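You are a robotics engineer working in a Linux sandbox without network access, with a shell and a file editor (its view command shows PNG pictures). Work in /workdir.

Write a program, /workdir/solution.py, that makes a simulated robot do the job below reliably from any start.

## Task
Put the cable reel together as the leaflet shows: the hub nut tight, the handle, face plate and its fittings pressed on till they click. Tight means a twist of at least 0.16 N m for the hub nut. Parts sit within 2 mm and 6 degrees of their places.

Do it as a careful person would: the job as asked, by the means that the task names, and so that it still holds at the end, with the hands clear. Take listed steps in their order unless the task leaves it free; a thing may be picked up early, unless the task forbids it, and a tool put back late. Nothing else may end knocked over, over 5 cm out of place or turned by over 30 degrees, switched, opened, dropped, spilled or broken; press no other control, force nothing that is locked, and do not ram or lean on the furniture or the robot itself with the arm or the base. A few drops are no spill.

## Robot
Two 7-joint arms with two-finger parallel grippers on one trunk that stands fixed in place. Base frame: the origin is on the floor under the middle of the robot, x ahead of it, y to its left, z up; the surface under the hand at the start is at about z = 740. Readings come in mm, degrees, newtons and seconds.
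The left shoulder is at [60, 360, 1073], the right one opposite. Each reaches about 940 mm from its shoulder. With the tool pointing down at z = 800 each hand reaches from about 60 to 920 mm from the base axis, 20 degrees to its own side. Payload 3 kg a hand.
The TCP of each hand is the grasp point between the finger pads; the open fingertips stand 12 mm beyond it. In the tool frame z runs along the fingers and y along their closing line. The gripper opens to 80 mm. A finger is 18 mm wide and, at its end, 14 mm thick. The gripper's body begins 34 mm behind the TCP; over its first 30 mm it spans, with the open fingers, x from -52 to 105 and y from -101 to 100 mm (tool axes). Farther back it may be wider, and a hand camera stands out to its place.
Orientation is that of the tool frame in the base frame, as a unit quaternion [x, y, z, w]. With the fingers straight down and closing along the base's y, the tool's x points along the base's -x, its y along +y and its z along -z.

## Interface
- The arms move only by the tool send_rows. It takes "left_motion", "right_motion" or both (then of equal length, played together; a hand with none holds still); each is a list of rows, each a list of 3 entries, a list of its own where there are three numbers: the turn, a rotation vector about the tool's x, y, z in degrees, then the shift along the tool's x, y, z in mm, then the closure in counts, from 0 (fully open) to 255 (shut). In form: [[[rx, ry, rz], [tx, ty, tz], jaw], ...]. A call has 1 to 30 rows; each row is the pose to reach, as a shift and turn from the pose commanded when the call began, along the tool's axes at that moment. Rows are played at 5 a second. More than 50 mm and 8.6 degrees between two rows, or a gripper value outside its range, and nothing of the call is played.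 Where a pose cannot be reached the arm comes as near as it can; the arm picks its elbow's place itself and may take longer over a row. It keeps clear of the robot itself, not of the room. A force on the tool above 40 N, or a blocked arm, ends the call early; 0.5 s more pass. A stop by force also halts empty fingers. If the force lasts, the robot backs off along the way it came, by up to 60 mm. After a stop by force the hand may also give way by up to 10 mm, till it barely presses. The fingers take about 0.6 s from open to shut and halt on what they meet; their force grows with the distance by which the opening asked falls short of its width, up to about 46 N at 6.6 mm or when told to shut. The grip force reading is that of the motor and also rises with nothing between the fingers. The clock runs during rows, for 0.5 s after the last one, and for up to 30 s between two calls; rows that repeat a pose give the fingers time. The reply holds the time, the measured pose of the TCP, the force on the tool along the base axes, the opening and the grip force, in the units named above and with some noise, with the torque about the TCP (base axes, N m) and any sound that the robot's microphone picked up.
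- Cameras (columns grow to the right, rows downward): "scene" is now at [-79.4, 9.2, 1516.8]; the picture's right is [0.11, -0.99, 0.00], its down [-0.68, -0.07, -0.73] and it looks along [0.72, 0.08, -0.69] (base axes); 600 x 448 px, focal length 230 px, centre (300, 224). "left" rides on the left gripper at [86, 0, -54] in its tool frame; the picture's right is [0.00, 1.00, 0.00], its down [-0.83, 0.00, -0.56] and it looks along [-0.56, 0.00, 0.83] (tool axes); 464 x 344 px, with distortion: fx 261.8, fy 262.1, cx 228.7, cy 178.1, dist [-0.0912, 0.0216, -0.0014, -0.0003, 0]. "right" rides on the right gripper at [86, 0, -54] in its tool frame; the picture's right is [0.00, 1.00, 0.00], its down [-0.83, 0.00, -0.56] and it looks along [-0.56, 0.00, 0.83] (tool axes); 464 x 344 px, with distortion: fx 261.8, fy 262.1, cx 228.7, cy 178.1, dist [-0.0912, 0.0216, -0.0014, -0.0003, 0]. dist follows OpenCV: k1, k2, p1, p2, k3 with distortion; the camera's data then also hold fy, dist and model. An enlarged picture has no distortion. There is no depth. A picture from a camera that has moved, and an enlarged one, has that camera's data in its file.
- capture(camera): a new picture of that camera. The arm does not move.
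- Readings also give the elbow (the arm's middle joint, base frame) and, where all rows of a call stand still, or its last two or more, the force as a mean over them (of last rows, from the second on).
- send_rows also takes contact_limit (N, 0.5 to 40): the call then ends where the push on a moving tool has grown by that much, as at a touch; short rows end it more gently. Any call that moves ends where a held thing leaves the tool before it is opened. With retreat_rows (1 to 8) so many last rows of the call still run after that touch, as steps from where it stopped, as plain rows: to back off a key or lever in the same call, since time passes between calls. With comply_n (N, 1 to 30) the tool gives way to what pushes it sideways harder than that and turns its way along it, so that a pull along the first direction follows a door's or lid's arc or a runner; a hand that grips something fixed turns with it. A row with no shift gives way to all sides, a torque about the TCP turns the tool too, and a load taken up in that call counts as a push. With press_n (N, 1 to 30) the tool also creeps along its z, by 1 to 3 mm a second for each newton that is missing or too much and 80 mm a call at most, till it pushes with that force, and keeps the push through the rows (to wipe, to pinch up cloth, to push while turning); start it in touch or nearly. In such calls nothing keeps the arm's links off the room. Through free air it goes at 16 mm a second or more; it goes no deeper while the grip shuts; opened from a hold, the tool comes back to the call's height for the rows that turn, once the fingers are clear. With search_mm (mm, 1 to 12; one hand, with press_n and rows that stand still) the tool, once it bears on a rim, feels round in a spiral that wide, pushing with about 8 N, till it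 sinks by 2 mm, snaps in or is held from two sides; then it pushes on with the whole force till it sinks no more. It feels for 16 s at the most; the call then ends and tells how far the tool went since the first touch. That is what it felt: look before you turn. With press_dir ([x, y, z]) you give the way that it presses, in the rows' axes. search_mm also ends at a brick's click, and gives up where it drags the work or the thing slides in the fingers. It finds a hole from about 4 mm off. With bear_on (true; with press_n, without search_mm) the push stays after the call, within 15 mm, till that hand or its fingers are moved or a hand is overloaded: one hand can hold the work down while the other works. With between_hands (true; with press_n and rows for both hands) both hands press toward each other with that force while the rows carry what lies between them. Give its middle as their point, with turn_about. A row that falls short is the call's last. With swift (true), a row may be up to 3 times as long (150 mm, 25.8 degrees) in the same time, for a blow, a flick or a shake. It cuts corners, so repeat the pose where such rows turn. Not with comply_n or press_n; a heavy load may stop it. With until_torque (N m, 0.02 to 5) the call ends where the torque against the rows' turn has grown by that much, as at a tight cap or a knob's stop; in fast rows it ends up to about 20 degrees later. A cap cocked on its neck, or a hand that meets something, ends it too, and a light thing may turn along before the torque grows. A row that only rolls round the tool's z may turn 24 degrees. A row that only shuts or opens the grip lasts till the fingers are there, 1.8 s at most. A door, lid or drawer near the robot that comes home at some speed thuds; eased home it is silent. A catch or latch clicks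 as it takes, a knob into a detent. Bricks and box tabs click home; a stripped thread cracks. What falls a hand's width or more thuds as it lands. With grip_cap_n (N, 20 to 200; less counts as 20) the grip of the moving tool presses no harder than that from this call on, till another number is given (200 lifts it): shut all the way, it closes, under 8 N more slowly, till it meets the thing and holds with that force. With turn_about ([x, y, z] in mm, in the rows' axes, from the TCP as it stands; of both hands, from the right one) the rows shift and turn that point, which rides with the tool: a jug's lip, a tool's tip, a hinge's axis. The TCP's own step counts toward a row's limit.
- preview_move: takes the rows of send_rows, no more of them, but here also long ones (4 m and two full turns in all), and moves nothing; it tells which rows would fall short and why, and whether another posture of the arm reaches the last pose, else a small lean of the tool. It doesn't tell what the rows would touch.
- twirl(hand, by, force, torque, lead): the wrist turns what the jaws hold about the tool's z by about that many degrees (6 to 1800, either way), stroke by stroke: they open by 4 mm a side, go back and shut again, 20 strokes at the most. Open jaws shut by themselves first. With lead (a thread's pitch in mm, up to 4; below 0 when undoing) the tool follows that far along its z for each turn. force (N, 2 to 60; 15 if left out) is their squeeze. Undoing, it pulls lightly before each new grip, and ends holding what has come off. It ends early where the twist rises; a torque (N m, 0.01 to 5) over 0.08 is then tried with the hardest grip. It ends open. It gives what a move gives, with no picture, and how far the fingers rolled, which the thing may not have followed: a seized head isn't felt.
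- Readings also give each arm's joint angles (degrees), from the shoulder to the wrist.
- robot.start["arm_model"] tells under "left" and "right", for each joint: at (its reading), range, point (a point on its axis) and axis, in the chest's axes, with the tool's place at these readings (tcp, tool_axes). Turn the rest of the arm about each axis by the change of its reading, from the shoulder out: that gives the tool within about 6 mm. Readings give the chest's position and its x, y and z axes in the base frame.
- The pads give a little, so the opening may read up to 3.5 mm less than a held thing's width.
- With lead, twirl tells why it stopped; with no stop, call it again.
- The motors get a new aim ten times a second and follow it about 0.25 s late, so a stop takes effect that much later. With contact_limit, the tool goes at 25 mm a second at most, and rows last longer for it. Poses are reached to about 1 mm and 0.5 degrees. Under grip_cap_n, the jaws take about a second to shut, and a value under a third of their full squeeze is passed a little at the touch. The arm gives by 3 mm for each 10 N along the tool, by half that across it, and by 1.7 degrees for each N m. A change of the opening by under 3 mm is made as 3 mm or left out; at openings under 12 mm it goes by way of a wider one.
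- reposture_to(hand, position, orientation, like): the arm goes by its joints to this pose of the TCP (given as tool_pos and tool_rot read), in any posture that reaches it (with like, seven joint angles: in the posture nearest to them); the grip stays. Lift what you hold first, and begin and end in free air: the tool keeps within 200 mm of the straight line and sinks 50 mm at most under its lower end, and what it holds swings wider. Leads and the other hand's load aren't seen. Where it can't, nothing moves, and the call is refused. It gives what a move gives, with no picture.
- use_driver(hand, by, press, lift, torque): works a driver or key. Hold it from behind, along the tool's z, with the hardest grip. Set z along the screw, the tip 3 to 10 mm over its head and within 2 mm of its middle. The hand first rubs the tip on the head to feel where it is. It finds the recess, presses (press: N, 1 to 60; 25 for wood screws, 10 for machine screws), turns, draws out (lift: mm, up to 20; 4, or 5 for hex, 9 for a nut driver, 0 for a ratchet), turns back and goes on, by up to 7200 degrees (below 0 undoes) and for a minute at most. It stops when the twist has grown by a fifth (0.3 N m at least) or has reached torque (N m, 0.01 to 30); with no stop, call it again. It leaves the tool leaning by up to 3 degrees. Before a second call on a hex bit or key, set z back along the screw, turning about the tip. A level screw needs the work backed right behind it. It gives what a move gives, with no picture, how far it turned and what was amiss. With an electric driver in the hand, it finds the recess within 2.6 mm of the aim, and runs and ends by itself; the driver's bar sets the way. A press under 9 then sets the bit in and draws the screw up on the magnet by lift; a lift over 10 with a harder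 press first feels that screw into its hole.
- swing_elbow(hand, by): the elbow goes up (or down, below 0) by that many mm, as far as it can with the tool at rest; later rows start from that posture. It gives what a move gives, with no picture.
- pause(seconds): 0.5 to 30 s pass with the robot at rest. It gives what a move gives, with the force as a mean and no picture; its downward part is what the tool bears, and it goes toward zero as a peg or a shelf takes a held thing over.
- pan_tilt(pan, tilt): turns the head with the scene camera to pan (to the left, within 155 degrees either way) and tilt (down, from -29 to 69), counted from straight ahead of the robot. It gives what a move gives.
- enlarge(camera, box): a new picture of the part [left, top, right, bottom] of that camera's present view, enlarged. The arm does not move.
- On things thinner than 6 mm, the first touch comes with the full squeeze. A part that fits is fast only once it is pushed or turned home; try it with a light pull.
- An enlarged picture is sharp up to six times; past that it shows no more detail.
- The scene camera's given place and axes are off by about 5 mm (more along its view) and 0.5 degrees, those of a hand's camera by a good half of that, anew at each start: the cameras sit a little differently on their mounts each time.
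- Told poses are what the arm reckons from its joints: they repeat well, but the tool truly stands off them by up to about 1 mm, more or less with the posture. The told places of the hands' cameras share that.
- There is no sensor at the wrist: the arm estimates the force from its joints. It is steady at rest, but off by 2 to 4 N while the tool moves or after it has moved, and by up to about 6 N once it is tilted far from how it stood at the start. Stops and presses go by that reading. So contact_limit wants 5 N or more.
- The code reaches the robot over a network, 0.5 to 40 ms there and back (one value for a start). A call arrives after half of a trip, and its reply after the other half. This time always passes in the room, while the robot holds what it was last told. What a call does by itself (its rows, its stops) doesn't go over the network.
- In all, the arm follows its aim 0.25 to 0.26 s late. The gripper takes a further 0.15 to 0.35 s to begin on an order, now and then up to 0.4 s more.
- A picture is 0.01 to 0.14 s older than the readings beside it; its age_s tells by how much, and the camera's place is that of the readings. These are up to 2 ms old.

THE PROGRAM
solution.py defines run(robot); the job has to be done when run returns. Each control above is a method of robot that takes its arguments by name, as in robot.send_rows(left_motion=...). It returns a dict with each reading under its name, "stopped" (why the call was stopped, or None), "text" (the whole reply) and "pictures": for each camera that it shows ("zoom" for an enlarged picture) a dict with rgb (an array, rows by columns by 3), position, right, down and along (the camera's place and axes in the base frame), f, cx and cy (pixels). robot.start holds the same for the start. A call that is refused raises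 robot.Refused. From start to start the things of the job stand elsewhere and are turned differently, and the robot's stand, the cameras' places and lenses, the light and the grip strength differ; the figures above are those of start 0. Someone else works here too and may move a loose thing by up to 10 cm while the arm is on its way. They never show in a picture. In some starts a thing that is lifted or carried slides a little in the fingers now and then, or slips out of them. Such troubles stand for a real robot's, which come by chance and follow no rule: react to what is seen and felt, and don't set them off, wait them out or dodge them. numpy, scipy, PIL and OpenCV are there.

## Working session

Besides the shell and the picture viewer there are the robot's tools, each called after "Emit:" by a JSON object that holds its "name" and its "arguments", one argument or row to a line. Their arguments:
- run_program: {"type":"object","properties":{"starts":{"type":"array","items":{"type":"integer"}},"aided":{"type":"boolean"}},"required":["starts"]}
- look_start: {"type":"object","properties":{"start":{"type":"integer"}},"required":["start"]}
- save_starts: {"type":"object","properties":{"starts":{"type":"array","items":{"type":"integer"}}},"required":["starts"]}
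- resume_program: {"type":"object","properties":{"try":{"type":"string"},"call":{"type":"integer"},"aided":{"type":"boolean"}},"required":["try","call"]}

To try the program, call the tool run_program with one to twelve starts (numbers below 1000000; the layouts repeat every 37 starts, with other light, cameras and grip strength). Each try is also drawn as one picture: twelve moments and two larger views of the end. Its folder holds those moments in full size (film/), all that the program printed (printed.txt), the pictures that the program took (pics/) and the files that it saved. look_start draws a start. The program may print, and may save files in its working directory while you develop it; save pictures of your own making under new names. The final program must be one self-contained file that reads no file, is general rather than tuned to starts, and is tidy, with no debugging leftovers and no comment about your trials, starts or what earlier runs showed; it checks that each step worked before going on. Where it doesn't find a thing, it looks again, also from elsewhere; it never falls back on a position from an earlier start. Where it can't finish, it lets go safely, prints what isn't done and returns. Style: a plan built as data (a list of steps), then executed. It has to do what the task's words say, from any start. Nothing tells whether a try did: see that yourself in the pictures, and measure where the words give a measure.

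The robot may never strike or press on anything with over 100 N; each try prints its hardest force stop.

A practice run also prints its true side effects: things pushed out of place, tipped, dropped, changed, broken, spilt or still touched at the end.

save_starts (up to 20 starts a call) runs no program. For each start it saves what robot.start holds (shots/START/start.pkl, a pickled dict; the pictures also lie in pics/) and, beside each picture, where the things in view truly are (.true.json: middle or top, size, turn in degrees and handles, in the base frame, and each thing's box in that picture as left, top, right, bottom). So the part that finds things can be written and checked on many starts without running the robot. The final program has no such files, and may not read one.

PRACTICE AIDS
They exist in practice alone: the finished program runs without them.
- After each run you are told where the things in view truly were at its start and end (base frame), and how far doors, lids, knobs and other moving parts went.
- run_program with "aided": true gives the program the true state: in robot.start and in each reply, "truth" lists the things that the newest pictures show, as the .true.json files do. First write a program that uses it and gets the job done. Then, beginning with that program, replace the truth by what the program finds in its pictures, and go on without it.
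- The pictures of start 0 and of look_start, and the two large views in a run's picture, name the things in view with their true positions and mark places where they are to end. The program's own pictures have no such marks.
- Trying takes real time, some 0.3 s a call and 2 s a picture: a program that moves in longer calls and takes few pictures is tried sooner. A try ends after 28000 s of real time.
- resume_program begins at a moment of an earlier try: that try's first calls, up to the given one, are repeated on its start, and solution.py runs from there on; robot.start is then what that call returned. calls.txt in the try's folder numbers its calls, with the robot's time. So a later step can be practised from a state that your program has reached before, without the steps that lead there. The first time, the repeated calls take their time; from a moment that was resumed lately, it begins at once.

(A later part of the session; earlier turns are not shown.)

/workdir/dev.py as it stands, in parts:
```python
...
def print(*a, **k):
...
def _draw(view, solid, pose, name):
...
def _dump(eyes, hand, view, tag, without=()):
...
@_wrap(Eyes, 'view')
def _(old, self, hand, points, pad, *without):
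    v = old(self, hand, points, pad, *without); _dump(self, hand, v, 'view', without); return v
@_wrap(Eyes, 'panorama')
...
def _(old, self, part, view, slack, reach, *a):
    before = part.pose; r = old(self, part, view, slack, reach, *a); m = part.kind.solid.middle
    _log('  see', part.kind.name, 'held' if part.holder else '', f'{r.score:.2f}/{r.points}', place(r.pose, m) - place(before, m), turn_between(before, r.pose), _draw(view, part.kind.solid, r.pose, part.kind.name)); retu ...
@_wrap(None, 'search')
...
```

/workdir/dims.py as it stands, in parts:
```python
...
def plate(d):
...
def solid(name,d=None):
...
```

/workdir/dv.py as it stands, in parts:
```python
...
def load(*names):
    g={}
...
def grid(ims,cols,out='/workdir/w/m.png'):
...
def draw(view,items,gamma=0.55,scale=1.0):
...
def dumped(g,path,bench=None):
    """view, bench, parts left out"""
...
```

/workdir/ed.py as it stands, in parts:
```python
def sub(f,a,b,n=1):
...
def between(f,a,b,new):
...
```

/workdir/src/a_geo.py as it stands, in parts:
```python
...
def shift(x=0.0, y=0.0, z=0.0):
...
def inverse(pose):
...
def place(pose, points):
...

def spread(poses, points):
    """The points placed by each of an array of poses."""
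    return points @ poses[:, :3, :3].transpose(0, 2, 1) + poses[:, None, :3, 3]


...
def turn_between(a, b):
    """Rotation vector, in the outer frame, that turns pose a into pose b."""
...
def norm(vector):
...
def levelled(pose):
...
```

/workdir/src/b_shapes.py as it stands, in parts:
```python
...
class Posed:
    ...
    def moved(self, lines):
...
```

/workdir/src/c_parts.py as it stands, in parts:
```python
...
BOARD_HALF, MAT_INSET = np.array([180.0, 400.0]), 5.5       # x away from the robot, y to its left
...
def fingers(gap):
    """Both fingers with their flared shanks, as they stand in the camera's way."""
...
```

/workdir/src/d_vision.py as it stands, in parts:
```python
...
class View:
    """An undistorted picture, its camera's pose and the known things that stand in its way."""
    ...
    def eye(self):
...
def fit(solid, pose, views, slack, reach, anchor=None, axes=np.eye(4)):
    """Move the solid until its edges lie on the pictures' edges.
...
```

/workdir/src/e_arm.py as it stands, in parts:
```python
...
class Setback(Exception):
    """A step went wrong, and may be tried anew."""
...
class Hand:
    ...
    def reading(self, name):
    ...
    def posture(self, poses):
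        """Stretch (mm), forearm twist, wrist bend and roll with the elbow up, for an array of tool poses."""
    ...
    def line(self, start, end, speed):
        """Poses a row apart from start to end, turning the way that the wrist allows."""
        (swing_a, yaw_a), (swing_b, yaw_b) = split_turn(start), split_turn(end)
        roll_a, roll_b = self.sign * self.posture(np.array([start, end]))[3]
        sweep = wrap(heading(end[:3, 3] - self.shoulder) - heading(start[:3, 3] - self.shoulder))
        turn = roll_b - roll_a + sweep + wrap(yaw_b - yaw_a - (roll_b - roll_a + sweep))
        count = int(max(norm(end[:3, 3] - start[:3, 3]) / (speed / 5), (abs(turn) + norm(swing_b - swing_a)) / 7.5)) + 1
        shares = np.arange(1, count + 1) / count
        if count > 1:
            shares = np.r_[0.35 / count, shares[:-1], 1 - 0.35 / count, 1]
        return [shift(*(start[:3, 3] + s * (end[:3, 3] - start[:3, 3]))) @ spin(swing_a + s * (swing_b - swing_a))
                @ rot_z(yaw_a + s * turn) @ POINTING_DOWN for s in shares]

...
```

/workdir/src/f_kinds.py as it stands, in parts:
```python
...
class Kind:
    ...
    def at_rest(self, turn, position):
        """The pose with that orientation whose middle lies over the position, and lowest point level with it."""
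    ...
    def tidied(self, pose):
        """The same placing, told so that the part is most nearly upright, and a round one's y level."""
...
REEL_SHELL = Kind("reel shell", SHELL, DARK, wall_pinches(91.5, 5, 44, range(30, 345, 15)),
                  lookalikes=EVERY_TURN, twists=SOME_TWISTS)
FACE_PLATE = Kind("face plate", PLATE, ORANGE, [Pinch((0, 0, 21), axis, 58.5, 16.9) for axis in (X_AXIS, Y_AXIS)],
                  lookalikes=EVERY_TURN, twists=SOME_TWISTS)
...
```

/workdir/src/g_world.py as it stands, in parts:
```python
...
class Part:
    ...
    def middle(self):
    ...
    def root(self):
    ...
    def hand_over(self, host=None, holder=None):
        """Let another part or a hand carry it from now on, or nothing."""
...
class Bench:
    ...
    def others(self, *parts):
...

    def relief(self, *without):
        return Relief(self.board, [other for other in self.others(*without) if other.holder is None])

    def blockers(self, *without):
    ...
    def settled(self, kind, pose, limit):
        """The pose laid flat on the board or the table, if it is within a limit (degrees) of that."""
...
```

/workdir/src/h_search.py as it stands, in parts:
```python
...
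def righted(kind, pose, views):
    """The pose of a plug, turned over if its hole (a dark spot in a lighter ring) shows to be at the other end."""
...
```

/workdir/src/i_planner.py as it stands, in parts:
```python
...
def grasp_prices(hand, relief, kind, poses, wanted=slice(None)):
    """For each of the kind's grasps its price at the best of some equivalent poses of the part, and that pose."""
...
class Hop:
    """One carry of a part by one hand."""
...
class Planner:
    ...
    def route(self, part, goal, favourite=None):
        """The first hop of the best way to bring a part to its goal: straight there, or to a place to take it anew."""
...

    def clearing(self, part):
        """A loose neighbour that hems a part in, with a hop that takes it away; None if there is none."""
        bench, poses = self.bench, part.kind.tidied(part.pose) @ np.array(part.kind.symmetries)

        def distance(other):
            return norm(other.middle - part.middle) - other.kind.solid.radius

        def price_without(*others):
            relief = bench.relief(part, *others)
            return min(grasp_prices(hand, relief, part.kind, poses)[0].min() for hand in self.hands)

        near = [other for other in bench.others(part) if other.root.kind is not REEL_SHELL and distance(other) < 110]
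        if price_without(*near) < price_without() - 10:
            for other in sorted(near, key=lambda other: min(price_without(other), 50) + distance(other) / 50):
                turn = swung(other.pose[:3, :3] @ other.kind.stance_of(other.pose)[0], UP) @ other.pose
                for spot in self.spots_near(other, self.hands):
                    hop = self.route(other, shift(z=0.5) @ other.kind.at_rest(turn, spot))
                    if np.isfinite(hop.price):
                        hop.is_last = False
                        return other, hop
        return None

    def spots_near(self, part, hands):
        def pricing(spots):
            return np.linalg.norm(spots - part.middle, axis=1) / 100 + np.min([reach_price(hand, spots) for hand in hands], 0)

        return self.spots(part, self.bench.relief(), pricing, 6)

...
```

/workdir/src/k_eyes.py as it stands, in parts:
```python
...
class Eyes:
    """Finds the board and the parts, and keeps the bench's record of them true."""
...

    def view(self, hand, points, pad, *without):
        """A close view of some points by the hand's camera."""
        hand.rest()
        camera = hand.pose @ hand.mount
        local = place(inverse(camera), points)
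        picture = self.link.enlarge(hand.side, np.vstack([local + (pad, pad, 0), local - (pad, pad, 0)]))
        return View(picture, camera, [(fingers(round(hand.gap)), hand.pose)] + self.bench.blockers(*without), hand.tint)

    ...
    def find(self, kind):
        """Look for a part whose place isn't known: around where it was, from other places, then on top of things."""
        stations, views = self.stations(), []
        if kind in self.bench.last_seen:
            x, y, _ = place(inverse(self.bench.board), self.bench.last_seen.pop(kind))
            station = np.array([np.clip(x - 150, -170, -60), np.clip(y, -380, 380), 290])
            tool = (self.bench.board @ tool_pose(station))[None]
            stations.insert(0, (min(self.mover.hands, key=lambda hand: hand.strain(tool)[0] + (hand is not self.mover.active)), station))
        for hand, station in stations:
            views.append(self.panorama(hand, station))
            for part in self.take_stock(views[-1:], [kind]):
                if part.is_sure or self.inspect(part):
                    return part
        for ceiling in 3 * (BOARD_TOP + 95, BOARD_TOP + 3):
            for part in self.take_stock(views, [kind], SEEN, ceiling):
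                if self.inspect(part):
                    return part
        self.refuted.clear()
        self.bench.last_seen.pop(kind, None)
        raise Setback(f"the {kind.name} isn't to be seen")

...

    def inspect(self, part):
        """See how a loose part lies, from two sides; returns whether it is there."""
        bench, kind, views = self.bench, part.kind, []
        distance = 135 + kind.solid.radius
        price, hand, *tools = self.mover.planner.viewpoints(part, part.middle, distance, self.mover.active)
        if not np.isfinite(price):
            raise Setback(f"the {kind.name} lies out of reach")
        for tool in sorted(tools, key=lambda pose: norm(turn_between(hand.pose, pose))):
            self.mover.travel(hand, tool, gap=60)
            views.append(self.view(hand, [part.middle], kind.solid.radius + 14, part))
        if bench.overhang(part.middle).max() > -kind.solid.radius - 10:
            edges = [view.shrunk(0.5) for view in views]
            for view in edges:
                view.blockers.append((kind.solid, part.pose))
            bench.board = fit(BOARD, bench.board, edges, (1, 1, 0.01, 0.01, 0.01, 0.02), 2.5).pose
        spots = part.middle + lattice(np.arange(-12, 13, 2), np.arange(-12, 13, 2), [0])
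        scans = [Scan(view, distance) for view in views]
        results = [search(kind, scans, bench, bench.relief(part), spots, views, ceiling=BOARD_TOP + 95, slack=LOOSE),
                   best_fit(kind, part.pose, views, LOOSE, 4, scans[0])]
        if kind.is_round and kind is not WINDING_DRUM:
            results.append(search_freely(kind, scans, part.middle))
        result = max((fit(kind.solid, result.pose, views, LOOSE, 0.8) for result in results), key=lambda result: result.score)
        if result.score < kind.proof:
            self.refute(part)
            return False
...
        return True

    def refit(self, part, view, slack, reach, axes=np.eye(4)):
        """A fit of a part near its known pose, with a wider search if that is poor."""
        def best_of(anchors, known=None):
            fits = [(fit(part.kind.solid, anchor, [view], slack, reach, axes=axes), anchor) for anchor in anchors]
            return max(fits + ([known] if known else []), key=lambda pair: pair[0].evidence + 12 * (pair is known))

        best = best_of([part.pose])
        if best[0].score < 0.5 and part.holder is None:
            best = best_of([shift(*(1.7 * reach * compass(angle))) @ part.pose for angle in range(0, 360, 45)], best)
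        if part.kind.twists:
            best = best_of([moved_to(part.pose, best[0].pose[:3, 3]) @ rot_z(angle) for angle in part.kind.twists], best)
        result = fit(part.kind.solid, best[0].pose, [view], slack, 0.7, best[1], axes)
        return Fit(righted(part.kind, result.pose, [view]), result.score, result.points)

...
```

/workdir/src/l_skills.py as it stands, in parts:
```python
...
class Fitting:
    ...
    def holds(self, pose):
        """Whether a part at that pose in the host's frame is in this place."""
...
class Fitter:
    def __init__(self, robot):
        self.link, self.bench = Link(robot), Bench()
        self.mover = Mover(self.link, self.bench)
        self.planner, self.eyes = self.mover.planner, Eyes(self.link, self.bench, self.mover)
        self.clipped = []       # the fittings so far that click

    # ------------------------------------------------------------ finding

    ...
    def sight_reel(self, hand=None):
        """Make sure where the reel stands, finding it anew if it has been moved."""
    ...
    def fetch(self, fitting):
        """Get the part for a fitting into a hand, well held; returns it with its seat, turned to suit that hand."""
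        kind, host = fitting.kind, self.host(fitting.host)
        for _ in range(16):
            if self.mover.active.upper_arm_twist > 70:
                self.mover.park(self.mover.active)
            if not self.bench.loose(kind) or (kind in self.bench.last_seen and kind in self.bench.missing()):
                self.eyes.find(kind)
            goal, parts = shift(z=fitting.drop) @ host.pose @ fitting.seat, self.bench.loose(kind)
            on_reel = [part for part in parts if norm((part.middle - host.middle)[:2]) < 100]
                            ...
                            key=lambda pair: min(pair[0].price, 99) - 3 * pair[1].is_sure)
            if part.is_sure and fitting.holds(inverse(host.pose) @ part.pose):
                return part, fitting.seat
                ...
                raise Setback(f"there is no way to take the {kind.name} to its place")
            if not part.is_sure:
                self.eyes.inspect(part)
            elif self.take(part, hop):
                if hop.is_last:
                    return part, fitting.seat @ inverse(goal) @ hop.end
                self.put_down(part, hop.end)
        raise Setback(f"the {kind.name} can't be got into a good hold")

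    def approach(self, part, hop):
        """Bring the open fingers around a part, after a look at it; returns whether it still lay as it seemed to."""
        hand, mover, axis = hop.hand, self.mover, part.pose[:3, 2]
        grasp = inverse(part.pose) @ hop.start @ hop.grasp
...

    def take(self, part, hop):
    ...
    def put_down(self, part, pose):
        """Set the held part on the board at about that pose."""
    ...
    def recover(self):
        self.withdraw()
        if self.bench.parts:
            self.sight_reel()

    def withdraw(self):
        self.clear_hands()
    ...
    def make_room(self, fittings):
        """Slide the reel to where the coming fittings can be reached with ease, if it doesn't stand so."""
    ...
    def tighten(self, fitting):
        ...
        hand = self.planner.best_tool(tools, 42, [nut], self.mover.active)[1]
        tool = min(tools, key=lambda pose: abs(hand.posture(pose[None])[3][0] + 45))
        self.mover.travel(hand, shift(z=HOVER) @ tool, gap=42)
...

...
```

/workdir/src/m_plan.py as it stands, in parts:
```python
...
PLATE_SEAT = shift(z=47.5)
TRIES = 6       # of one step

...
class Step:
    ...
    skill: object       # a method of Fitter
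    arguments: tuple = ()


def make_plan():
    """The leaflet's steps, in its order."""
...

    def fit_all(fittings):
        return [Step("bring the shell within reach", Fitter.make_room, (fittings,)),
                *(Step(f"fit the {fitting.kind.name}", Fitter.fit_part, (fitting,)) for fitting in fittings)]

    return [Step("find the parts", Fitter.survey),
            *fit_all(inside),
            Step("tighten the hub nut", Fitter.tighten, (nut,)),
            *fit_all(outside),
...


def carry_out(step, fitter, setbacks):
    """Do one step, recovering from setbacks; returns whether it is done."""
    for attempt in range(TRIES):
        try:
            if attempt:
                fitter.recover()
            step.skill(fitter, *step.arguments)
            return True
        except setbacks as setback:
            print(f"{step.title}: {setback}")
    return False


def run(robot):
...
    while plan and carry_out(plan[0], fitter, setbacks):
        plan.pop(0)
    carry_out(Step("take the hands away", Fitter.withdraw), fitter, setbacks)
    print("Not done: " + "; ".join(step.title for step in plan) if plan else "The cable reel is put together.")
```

View /workdir/w/m.png

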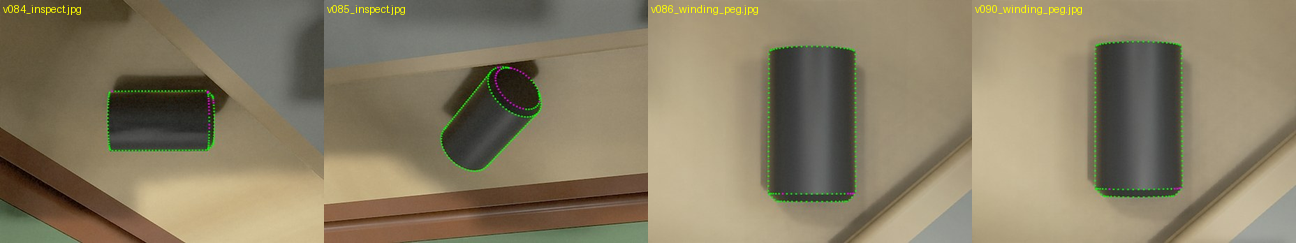

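```bash
cd /workdir && sed -n 1,94p src/b_shapes.py | grep -n -A22 "class Posed"; cat tplan.py
```

```text
73:class Posed:
74-    """A piece set at another pose."""
75-
76-    def __init__(self, piece, pose):
77-        self.piece, self.pose, self.back, self.cut = piece, pose, inverse(pose), piece.cut
78-
79-    def depth(self, points):
80-        return self.piece.depth(place(self.back, points))
81-
82-    def moved(self, lines):
83-        return np.c_[place(self.pose, lines[:, :3]), lines[:, 3:] @ self.pose[:3, :3].T]
84-
85-    def edges(self, step):
86-        return self.moved(self.piece.edges(step))
87-
88-    def contours(self, eye, step):
89-        return self.moved(self.piece.contours(place(self.back, eye), step))
90-
91-
92-def block(x0, x1, y0, y1, z0, z1, cut=False):
93-    (x0, x1), (y0, y1) = sorted((x0, x1)), sorted((y0, y1))
94-    return Prism([(x0, y0), (x1, y0), (x1, y1), (x0, y1)], z0, z1, cut)
"""dry run of the planner on benches found offline"""
import sys,time,pickle,glob,numpy as np,cv2,dv
cv2.setNumThreads(1)
globals().update(dv.load()); np.set_printoptions(suppress=True,linewidth=200,precision=1)
K={k.name:k for k in KINDS}
class R: pass
for s in sys.argv[1:]:
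    r=R(); r.start=pickle.load(open(f'shots/{s}/start.pkl','rb')); link=Link(r); hands=[Hand(link,x) for x in ('left','right')]
    B,ps=pickle.load(open(f'w/bench_{s}.pkl','rb')); bench=Bench(); bench.board=B; bench.parts=[Part(K[n],p) for n,p in ps]; pl=Planner(bench,hands); t0=time.time()
    for p in bench.parts:
        up,ang=p.kind.stance_of(p.pose)
        if ang<21:
            P=moved_to(swung(p.pose[:3,:3]@up,UP)@p.pose,0); m=p.middle; z=BOARD_TOP if bench.overhang(m).max()<0 else TABLE; p.placing=p.kind.at_rest(P,(m[0],m[1],z))
    get=lambda k:[p for p in bench.parts if p.kind is k]
    shell,plate=get(REEL_SHELL)[0],get(FACE_PLATE)[0]; W=get(NYLON_WASHER); G=get(WINDING_PEG)
    A=[(get(CARRYING_HANDLE)[0],shell,shift(0,-122.4,16.8),0),(get(LEAD_GUIDE)[0],shell,shift(90,0,9),0),(W[0],shell,shift(z=8.5),8),(get(WINDING_DRUM)[0],shell,shift(z=16.8),0),(W[1],shell,shift(z=25.4),0),(get(HUB_NUT)[0],shell,shift(z=34),7)]
    Bs=[(plate,shell,shift(z=47.5),0),(get(SOCKET_MODULE)[0],plate,shift(z=9.4),0),(get(RESET_CAP)[0],plate,shift(*CAP_PIN,17.5),0),(get(PILOT_LENS)[0],plate,shift(*LENS_PIN,17.5),0)]+[(g,plate,shift(*pin,17),0) for g,pin in zip(G,PEG_PINS)]
    o=[]
    for phase in (A,Bs):
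        h=pl.better_place(shell,[(p,shift(z=47.5*(host is plate))@seat) for p,host,seat,_ in phase])
        if h:
            m,hop=h; a=shell.pose; m.seen_at(hop.end); o.append(f'SLIDE {hop.hand.side[0]} {hop.price:.0f} {a[:2,3].round()}->{shell.pose[:2,3].round()} {heading(a[:3,0]):.0f}->{heading(shell.pose[:3,0]):.0f}')
        for p,host,seat,drop in phase:
            t=p.kind.name.split()[1][:4]
            for n in range(4):
                hop=pl.route(p,host.pose@seat@shift(z=drop))
                if not np.isfinite(hop.price): t+=' NONE'; break
                t+=f' {hop.hand.side[0]}{hop.price:.0f}'+(f'/{tilt_of(hop.end@hop.grasp@POINTING_DOWN):.0f}' if hop.is_last and tilt_of(hop.end@hop.grasp@POINTING_DOWN)>5 else '')
                if hop.is_last: break
                up,_=p.kind.stance_of(hop.end); p.placing=p.kind.at_rest(moved_to(swung(hop.end[:3,:3]@up,UP)@hop.end,0),(*place(hop.end,p.kind.solid.middle)[:2],BOARD_TOP)); t+='>'
            p.host,p.placing=host,seat; o.append(t)
    print(s,'|'.join(o),f'{time.time()-t0:.0f}s',flush=True)
```

```bash
cd /workdir && cat > e1.py <<'E'
from ed import *
# Group
sub('src/b_shapes.py','''    def moved(self, lines):
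        return np.c_[place(self.pose, lines[:, :3]), lines[:, 3:] @ self.pose[:3, :3].T]

    def edges(self, step):
        return self.moved(self.piece.edges(step))

    def contours(self, eye, step):
        return self.moved(self.piece.contours(place(self.back, eye), step))
''','''    def edges(self, step):
        return place_lines(self.pose, self.piece.edges(step))

    def contours(self, eye, step):
        return place_lines(self.pose, self.piece.contours(place(self.back, eye), step))
''')
sub('src/a_geo.py','''def spread(''','''def place_lines(pose, lines):
    """Rows of a point and a direction, placed by the pose."""
    return np.c_[place(pose, lines[:, :3]), lines[:, 3:] @ pose[:3, :3].T]


def spread(''')
open('src/b_shapes.py','a').write('''

class Group:
    """A solid with others fixed to it, each at a pose in its frame, to be fitted to pictures as one."""

    def __init__(self, solid, riders):
        self.middle, self.members = solid.middle, [(solid, np.eye(4)), *riders]

    def outline(self, eye):
        return np.vstack([place_lines(pose, solid.outline(place(inverse(pose), eye))) for solid, pose in self.members])

    def hides(self, points, eye):
        return np.any([solid.hides(place(inverse(pose), points), place(inverse(pose), eye)) for solid, pose in self.members], 0)
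''')
sub('src/g_world.py','''    def relief(self, *without):''','''    def riders(self, part):
        """The fittings that help to tell how the face plate is turned; none for any other part."""
        return [other for other in self.parts if other.host is part and part.kind is FACE_PLATE]

    def shape(self, part):
        return Group(part.kind.solid, [(rider.kind.solid, rider.placing) for rider in self.riders(part)])

    def relief(self, *without):''')
sub('src/k_eyes.py','''    def view(self, hand, points, pad, *without):
        """A close view of some points by the hand's camera."""''','''    def view(self, hand, points, pad, part):
        """A close view of some points of a part by the hand's camera."""''')
sub('src/k_eyes.py','''        return View(picture, camera, [(fingers(round(hand.gap)), hand.pose)] + self.bench.blockers(*without), hand.tint)''',
'''        blockers = self.bench.blockers(part, *self.bench.riders(part))
        return View(picture, camera, [(fingers(round(hand.gap)), hand.pose), *blockers], hand.tint)''')
sub('src/k_eyes.py','''        def best_of(anchors, known=None):
            fits = [(fit(part.kind.solid, anchor,''','''        shape = self.bench.shape(part)

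        def best_of(anchors, known=None):
            fits = [(fit(shape, anchor,''')
sub('src/k_eyes.py','result = fit(part.kind.solid, best[0].pose,','result = fit(shape, best[0].pose,')
sub('src/k_eyes.py','''        part.placing, part.is_sure = bench.settled(kind, righted(kind, result.pose, views), 4), True
''','''        part.is_sure = norm(place(result.pose, kind.solid.middle) - part.middle) < 15
        part.placing = bench.settled(kind, righted(kind, result.pose, views), 4)
''')
sub('src/k_eyes.py','''    def inspect(self, part):
        """See how a loose part lies, from two sides; returns whether it is there."""''','''    def make_sure(self, part):
        """Inspect a part unless it is known how it lies, and again if it was out of the views' middle."""
        for _ in range(3):
            if part.is_sure or not self.inspect(part):
                return part.is_sure
        return part.is_sure

    def inspect(self, part):
        """See how a loose part lies, from two sides; returns whether it is there."""''')
sub('src/k_eyes.py','if part.is_sure or self.inspect(part):\n                    return part','if self.make_sure(part):\n                    return part')
sub('src/k_eyes.py','if self.inspect(part):\n                    return part','if self.make_sure(part):\n                    return part')
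sub('dev.py',"""def _(old, self, hand, points, pad, *without):
    v = old(self, hand, points, pad, *without); _dump(self, hand, v, 'view', without); return v""","""def _(old, self, hand, points, pad, part):
    v = old(self, hand, points, pad, part); _dump(self, hand, v, 'view', [part] + self.bench.riders(part)); return v""")
sub('dev.py','_draw(view, part.kind.solid, r.pose, part.kind.name)','_draw(view, self.bench.shape(part), r.pose, part.kind.name)')
# line
sub('src/e_arm.py','''        roll_a, roll_b = self.sign * self.posture(np.array([start, end]))[3]
''','''        rolls = self.posture(np.array([start, end]))[3]
        if start is self.aim:
            rolls[0] += 360 * round((self.reading("joint angles")[6] - rolls[0]) / 360)
        roll_a, roll_b = self.sign * rolls
''')
sub('src/l_skills.py','abs(hand.posture(pose[None])[3][0] + 45))','abs(hand.posture(pose[None])[3][0] + 45 - 85 * hand.sign))')
# planner
between('src/i_planner.py','    def clearing(','    def spots_near(','''    def aside(self, part):
        """A hop that takes a part to a free place on the board."""
        for spot in self.spots_near(part, self.hands):
            hop = self.route(part, shift(z=0.5) @ part.kind.at_rest(levelled(part.kind.tidied(part.pose)), spot))
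            if np.isfinite(hop.price):
                return hop
        return Hop(np.inf)

    def hindrance(self, part):
        """A loose neighbour that hems a part in and can be taken away, if there is one."""
        bench, poses = self.bench, part.kind.tidied(part.pose) @ np.array(part.kind.symmetries)

        def distance(other):
            return norm(other.middle - part.middle) - other.kind.solid.radius

        def price_without(*others):
            relief = bench.relief(part, *others)
            return min(grasp_prices(hand, relief, part.kind, poses)[0].min() for hand in self.hands)

        near = [other for other in bench.others(part) if other.root.kind is not REEL_SHELL and distance(other) < 110]
        near.sort(key=lambda other: min(price_without(other), 50) + distance(other) / 50)
        if price_without(*near) < price_without() - 10:
            return next((other for other in near if np.isfinite(self.aside(other).price)), None)
        return None

''')
between('src/l_skills.py','            if part.is_sure and fitting.holds(','        raise Setback(f"the {kind.name} can\'t be got','''            if not part.is_sure:
                self.eyes.inspect(part)
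            elif fitting.holds(inverse(host.pose) @ part.pose):
                return part, fitting.seat
            elif not np.isfinite(hop.price):
                self.clear_way(fitting, part)
            elif self.take(part, hop):
                if hop.is_last:
                    return part, fitting.seat @ inverse(goal) @ hop.end
                self.put_down(part, hop.end)
''')
sub('src/l_skills.py','''    def approach(self''','''    def clear_way(self, fitting, part):
        """Move what keeps a part from being taken to its place: a loose neighbour, or else the reel."""
        neighbour = self.planner.hindrance(part)
        if neighbour is None:
            self.make_room([fitting])
            part.is_sure = False
            raise Setback(f"there is no way to take the {part.kind.name} to its place")
        self.set_aside(neighbour)

    def set_aside(self, part):
        """Move a loose part to a free place on the board."""
        if self.eyes.make_sure(part):
            hop = self.planner.aside(part)
            if np.isfinite(hop.price) and self.take(part, hop):
                self.put_down(part, hop.end)

    def secure(self):
        """Bring onto the board what lies between it and the table's front edge, and might roll off."""
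        def at_risk():
            return [part for part in self.bench.parts
                    if part.kind.is_plug and place(inverse(self.bench.board), part.middle)[0] < 3 - BOARD_HALF[0]]

        for _ in range(3):
            for part in at_risk():
                self.set_aside(part)

    def approach(self''')
sub('src/m_plan.py','TRIES = 6 ','TRIES = 8 ')
sub('src/m_plan.py','''    arguments: tuple = ()
''','''    arguments: tuple = ()
    is_needed: bool = True      # or only a help for later steps
''')
sub('src/m_plan.py','Fitter.make_room, (fittings,)),','Fitter.make_room, (fittings,), is_needed=False),')
sub('src/m_plan.py','''Fitter.survey),
''','''Fitter.survey),
            Step("secure parts that lie at the table's edge", Fitter.secure, is_needed=False),
''')
between('src/m_plan.py','def carry_out(',None,'''def carry_out(step, fitter, setbacks):
    """Do one step, recovering from setbacks; returns whether the work can go on."""
    for _ in range(TRIES):
        try:
            if fitter.is_upset:
                fitter.recover()
            step.skill(fitter, *step.arguments)
            return True
        except setbacks as setback:
            fitter.is_upset = True
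            print(f"{step.title}: {setback}")
    return not step.is_needed


def run(robot):
    fitter, plan, setbacks = Fitter(robot), make_plan(), (Setback, robot.Refused, ValueError)
    while plan and carry_out(plan[0], fitter, setbacks):
        plan.pop(0)
    for _ in range(TRIES):
        try:
            fitter.withdraw()
            break
        except setbacks as setback:
            print(f"take the hands away: {setback}")
    print("Not done: " + "; ".join(step.title for step in plan) if plan else "The cable reel is put together.")
''')
sub('src/l_skills.py','''        self.clipped = []       # the fittings so far that click
''','''        self.clipped = []       # the fittings so far that click
        self.is_upset = False   # whether a setback has yet to be recovered from
''')
sub('src/l_skills.py','''        if self.bench.parts:
            self.sight_reel()
''','''        if self.bench.parts:
            self.sight_reel()
        self.is_upset = False
''')
E
python e1.py && python build.py dev.py && cat > t1.py <<'E'
from dv import *
import time
g=load(); globals().update(g); np.set_printoptions(suppress=True,precision=2,linewidth=200)
class L: pass
ims=[]
for f in ('025_start8/d0472','025_start10/d0467','025_start8/d0490'):
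    v,bench,out,d=dumped(g,f'runs/{f}_view.pkl'); plate=out[0]
    for p,(name,pose,host,held,wo) in zip(bench.parts,d['parts']):
        if host=='face plate': p.hand_over(host=plate)
    v.blockers=v.blockers[:1]+bench.blockers(plate,*bench.riders(plate))
    e=Eyes(None,bench,None); t=time.time(); r=e.refit(plate,v,(1.5,1.5,.3,.1,.1,.6),2.5)
    print(r.score,r.points,r.pose[:3,3]-plate.pose[:3,3],turn_between(plate.pose,r.pose),time.time()-t)
    ims.append(draw(v,[(bench.shape(plate),r.pose)]))
grid(ims,3)
E
python t1.py
```

```text
2397 lines
0.655270558099407 725 [ 1.42  0.64 -0.46] [ 0.    0.03 -6.25] 1.037097692489624
0.7742772198252176 753 [-0.68 -0.75 -0.38] [ 0.05 -0.01  0.12] 1.212491512298584
0.5383654243387974 1630 [ 0.96  0.83 -0.91] [ 0.07  0.   -6.93] 2.668874502182007
```

View /workdir/w/m.png

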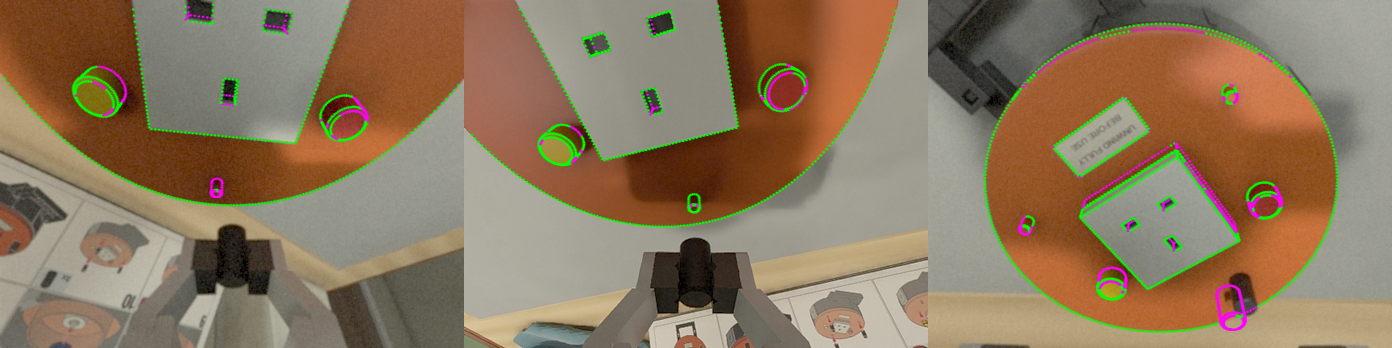

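```bash
cd /workdir && ls && wc -l src/*.py && ls runs | tail -20
```

```text
build.py
dev.py
dims.py
dv.py
e1.py
ed.py
exp
explib.py
mont.py
pics
qs.py
runs
shots
sm.sh
solution.py
src
start0
t1.py
t2.py
t3.py
tfind.py
tplan.py
w
   122 src/a_geo.py
   177 src/b_shapes.py
    89 src/c_parts.py
   147 src/d_vision.py
   204 src/e_arm.py
   129 src/f_kinds.py
   139 src/g_world.py
   258 src/h_search.py
   264 src/i_planner.py
    77 src/j_mover.py
   220 src/k_eyes.py
   410 src/l_skills.py
    69 src/m_plan.py
  2305 total
020_start11
021_start11
022_start0
022_start1
022_start2
022_start3
023_start1
023_start2
023_start4
023_start5
023_start6
023_start7
024_start2
024_start6
025_start10
025_start12
025_start13
025_start14
025_start8
025_start9
```

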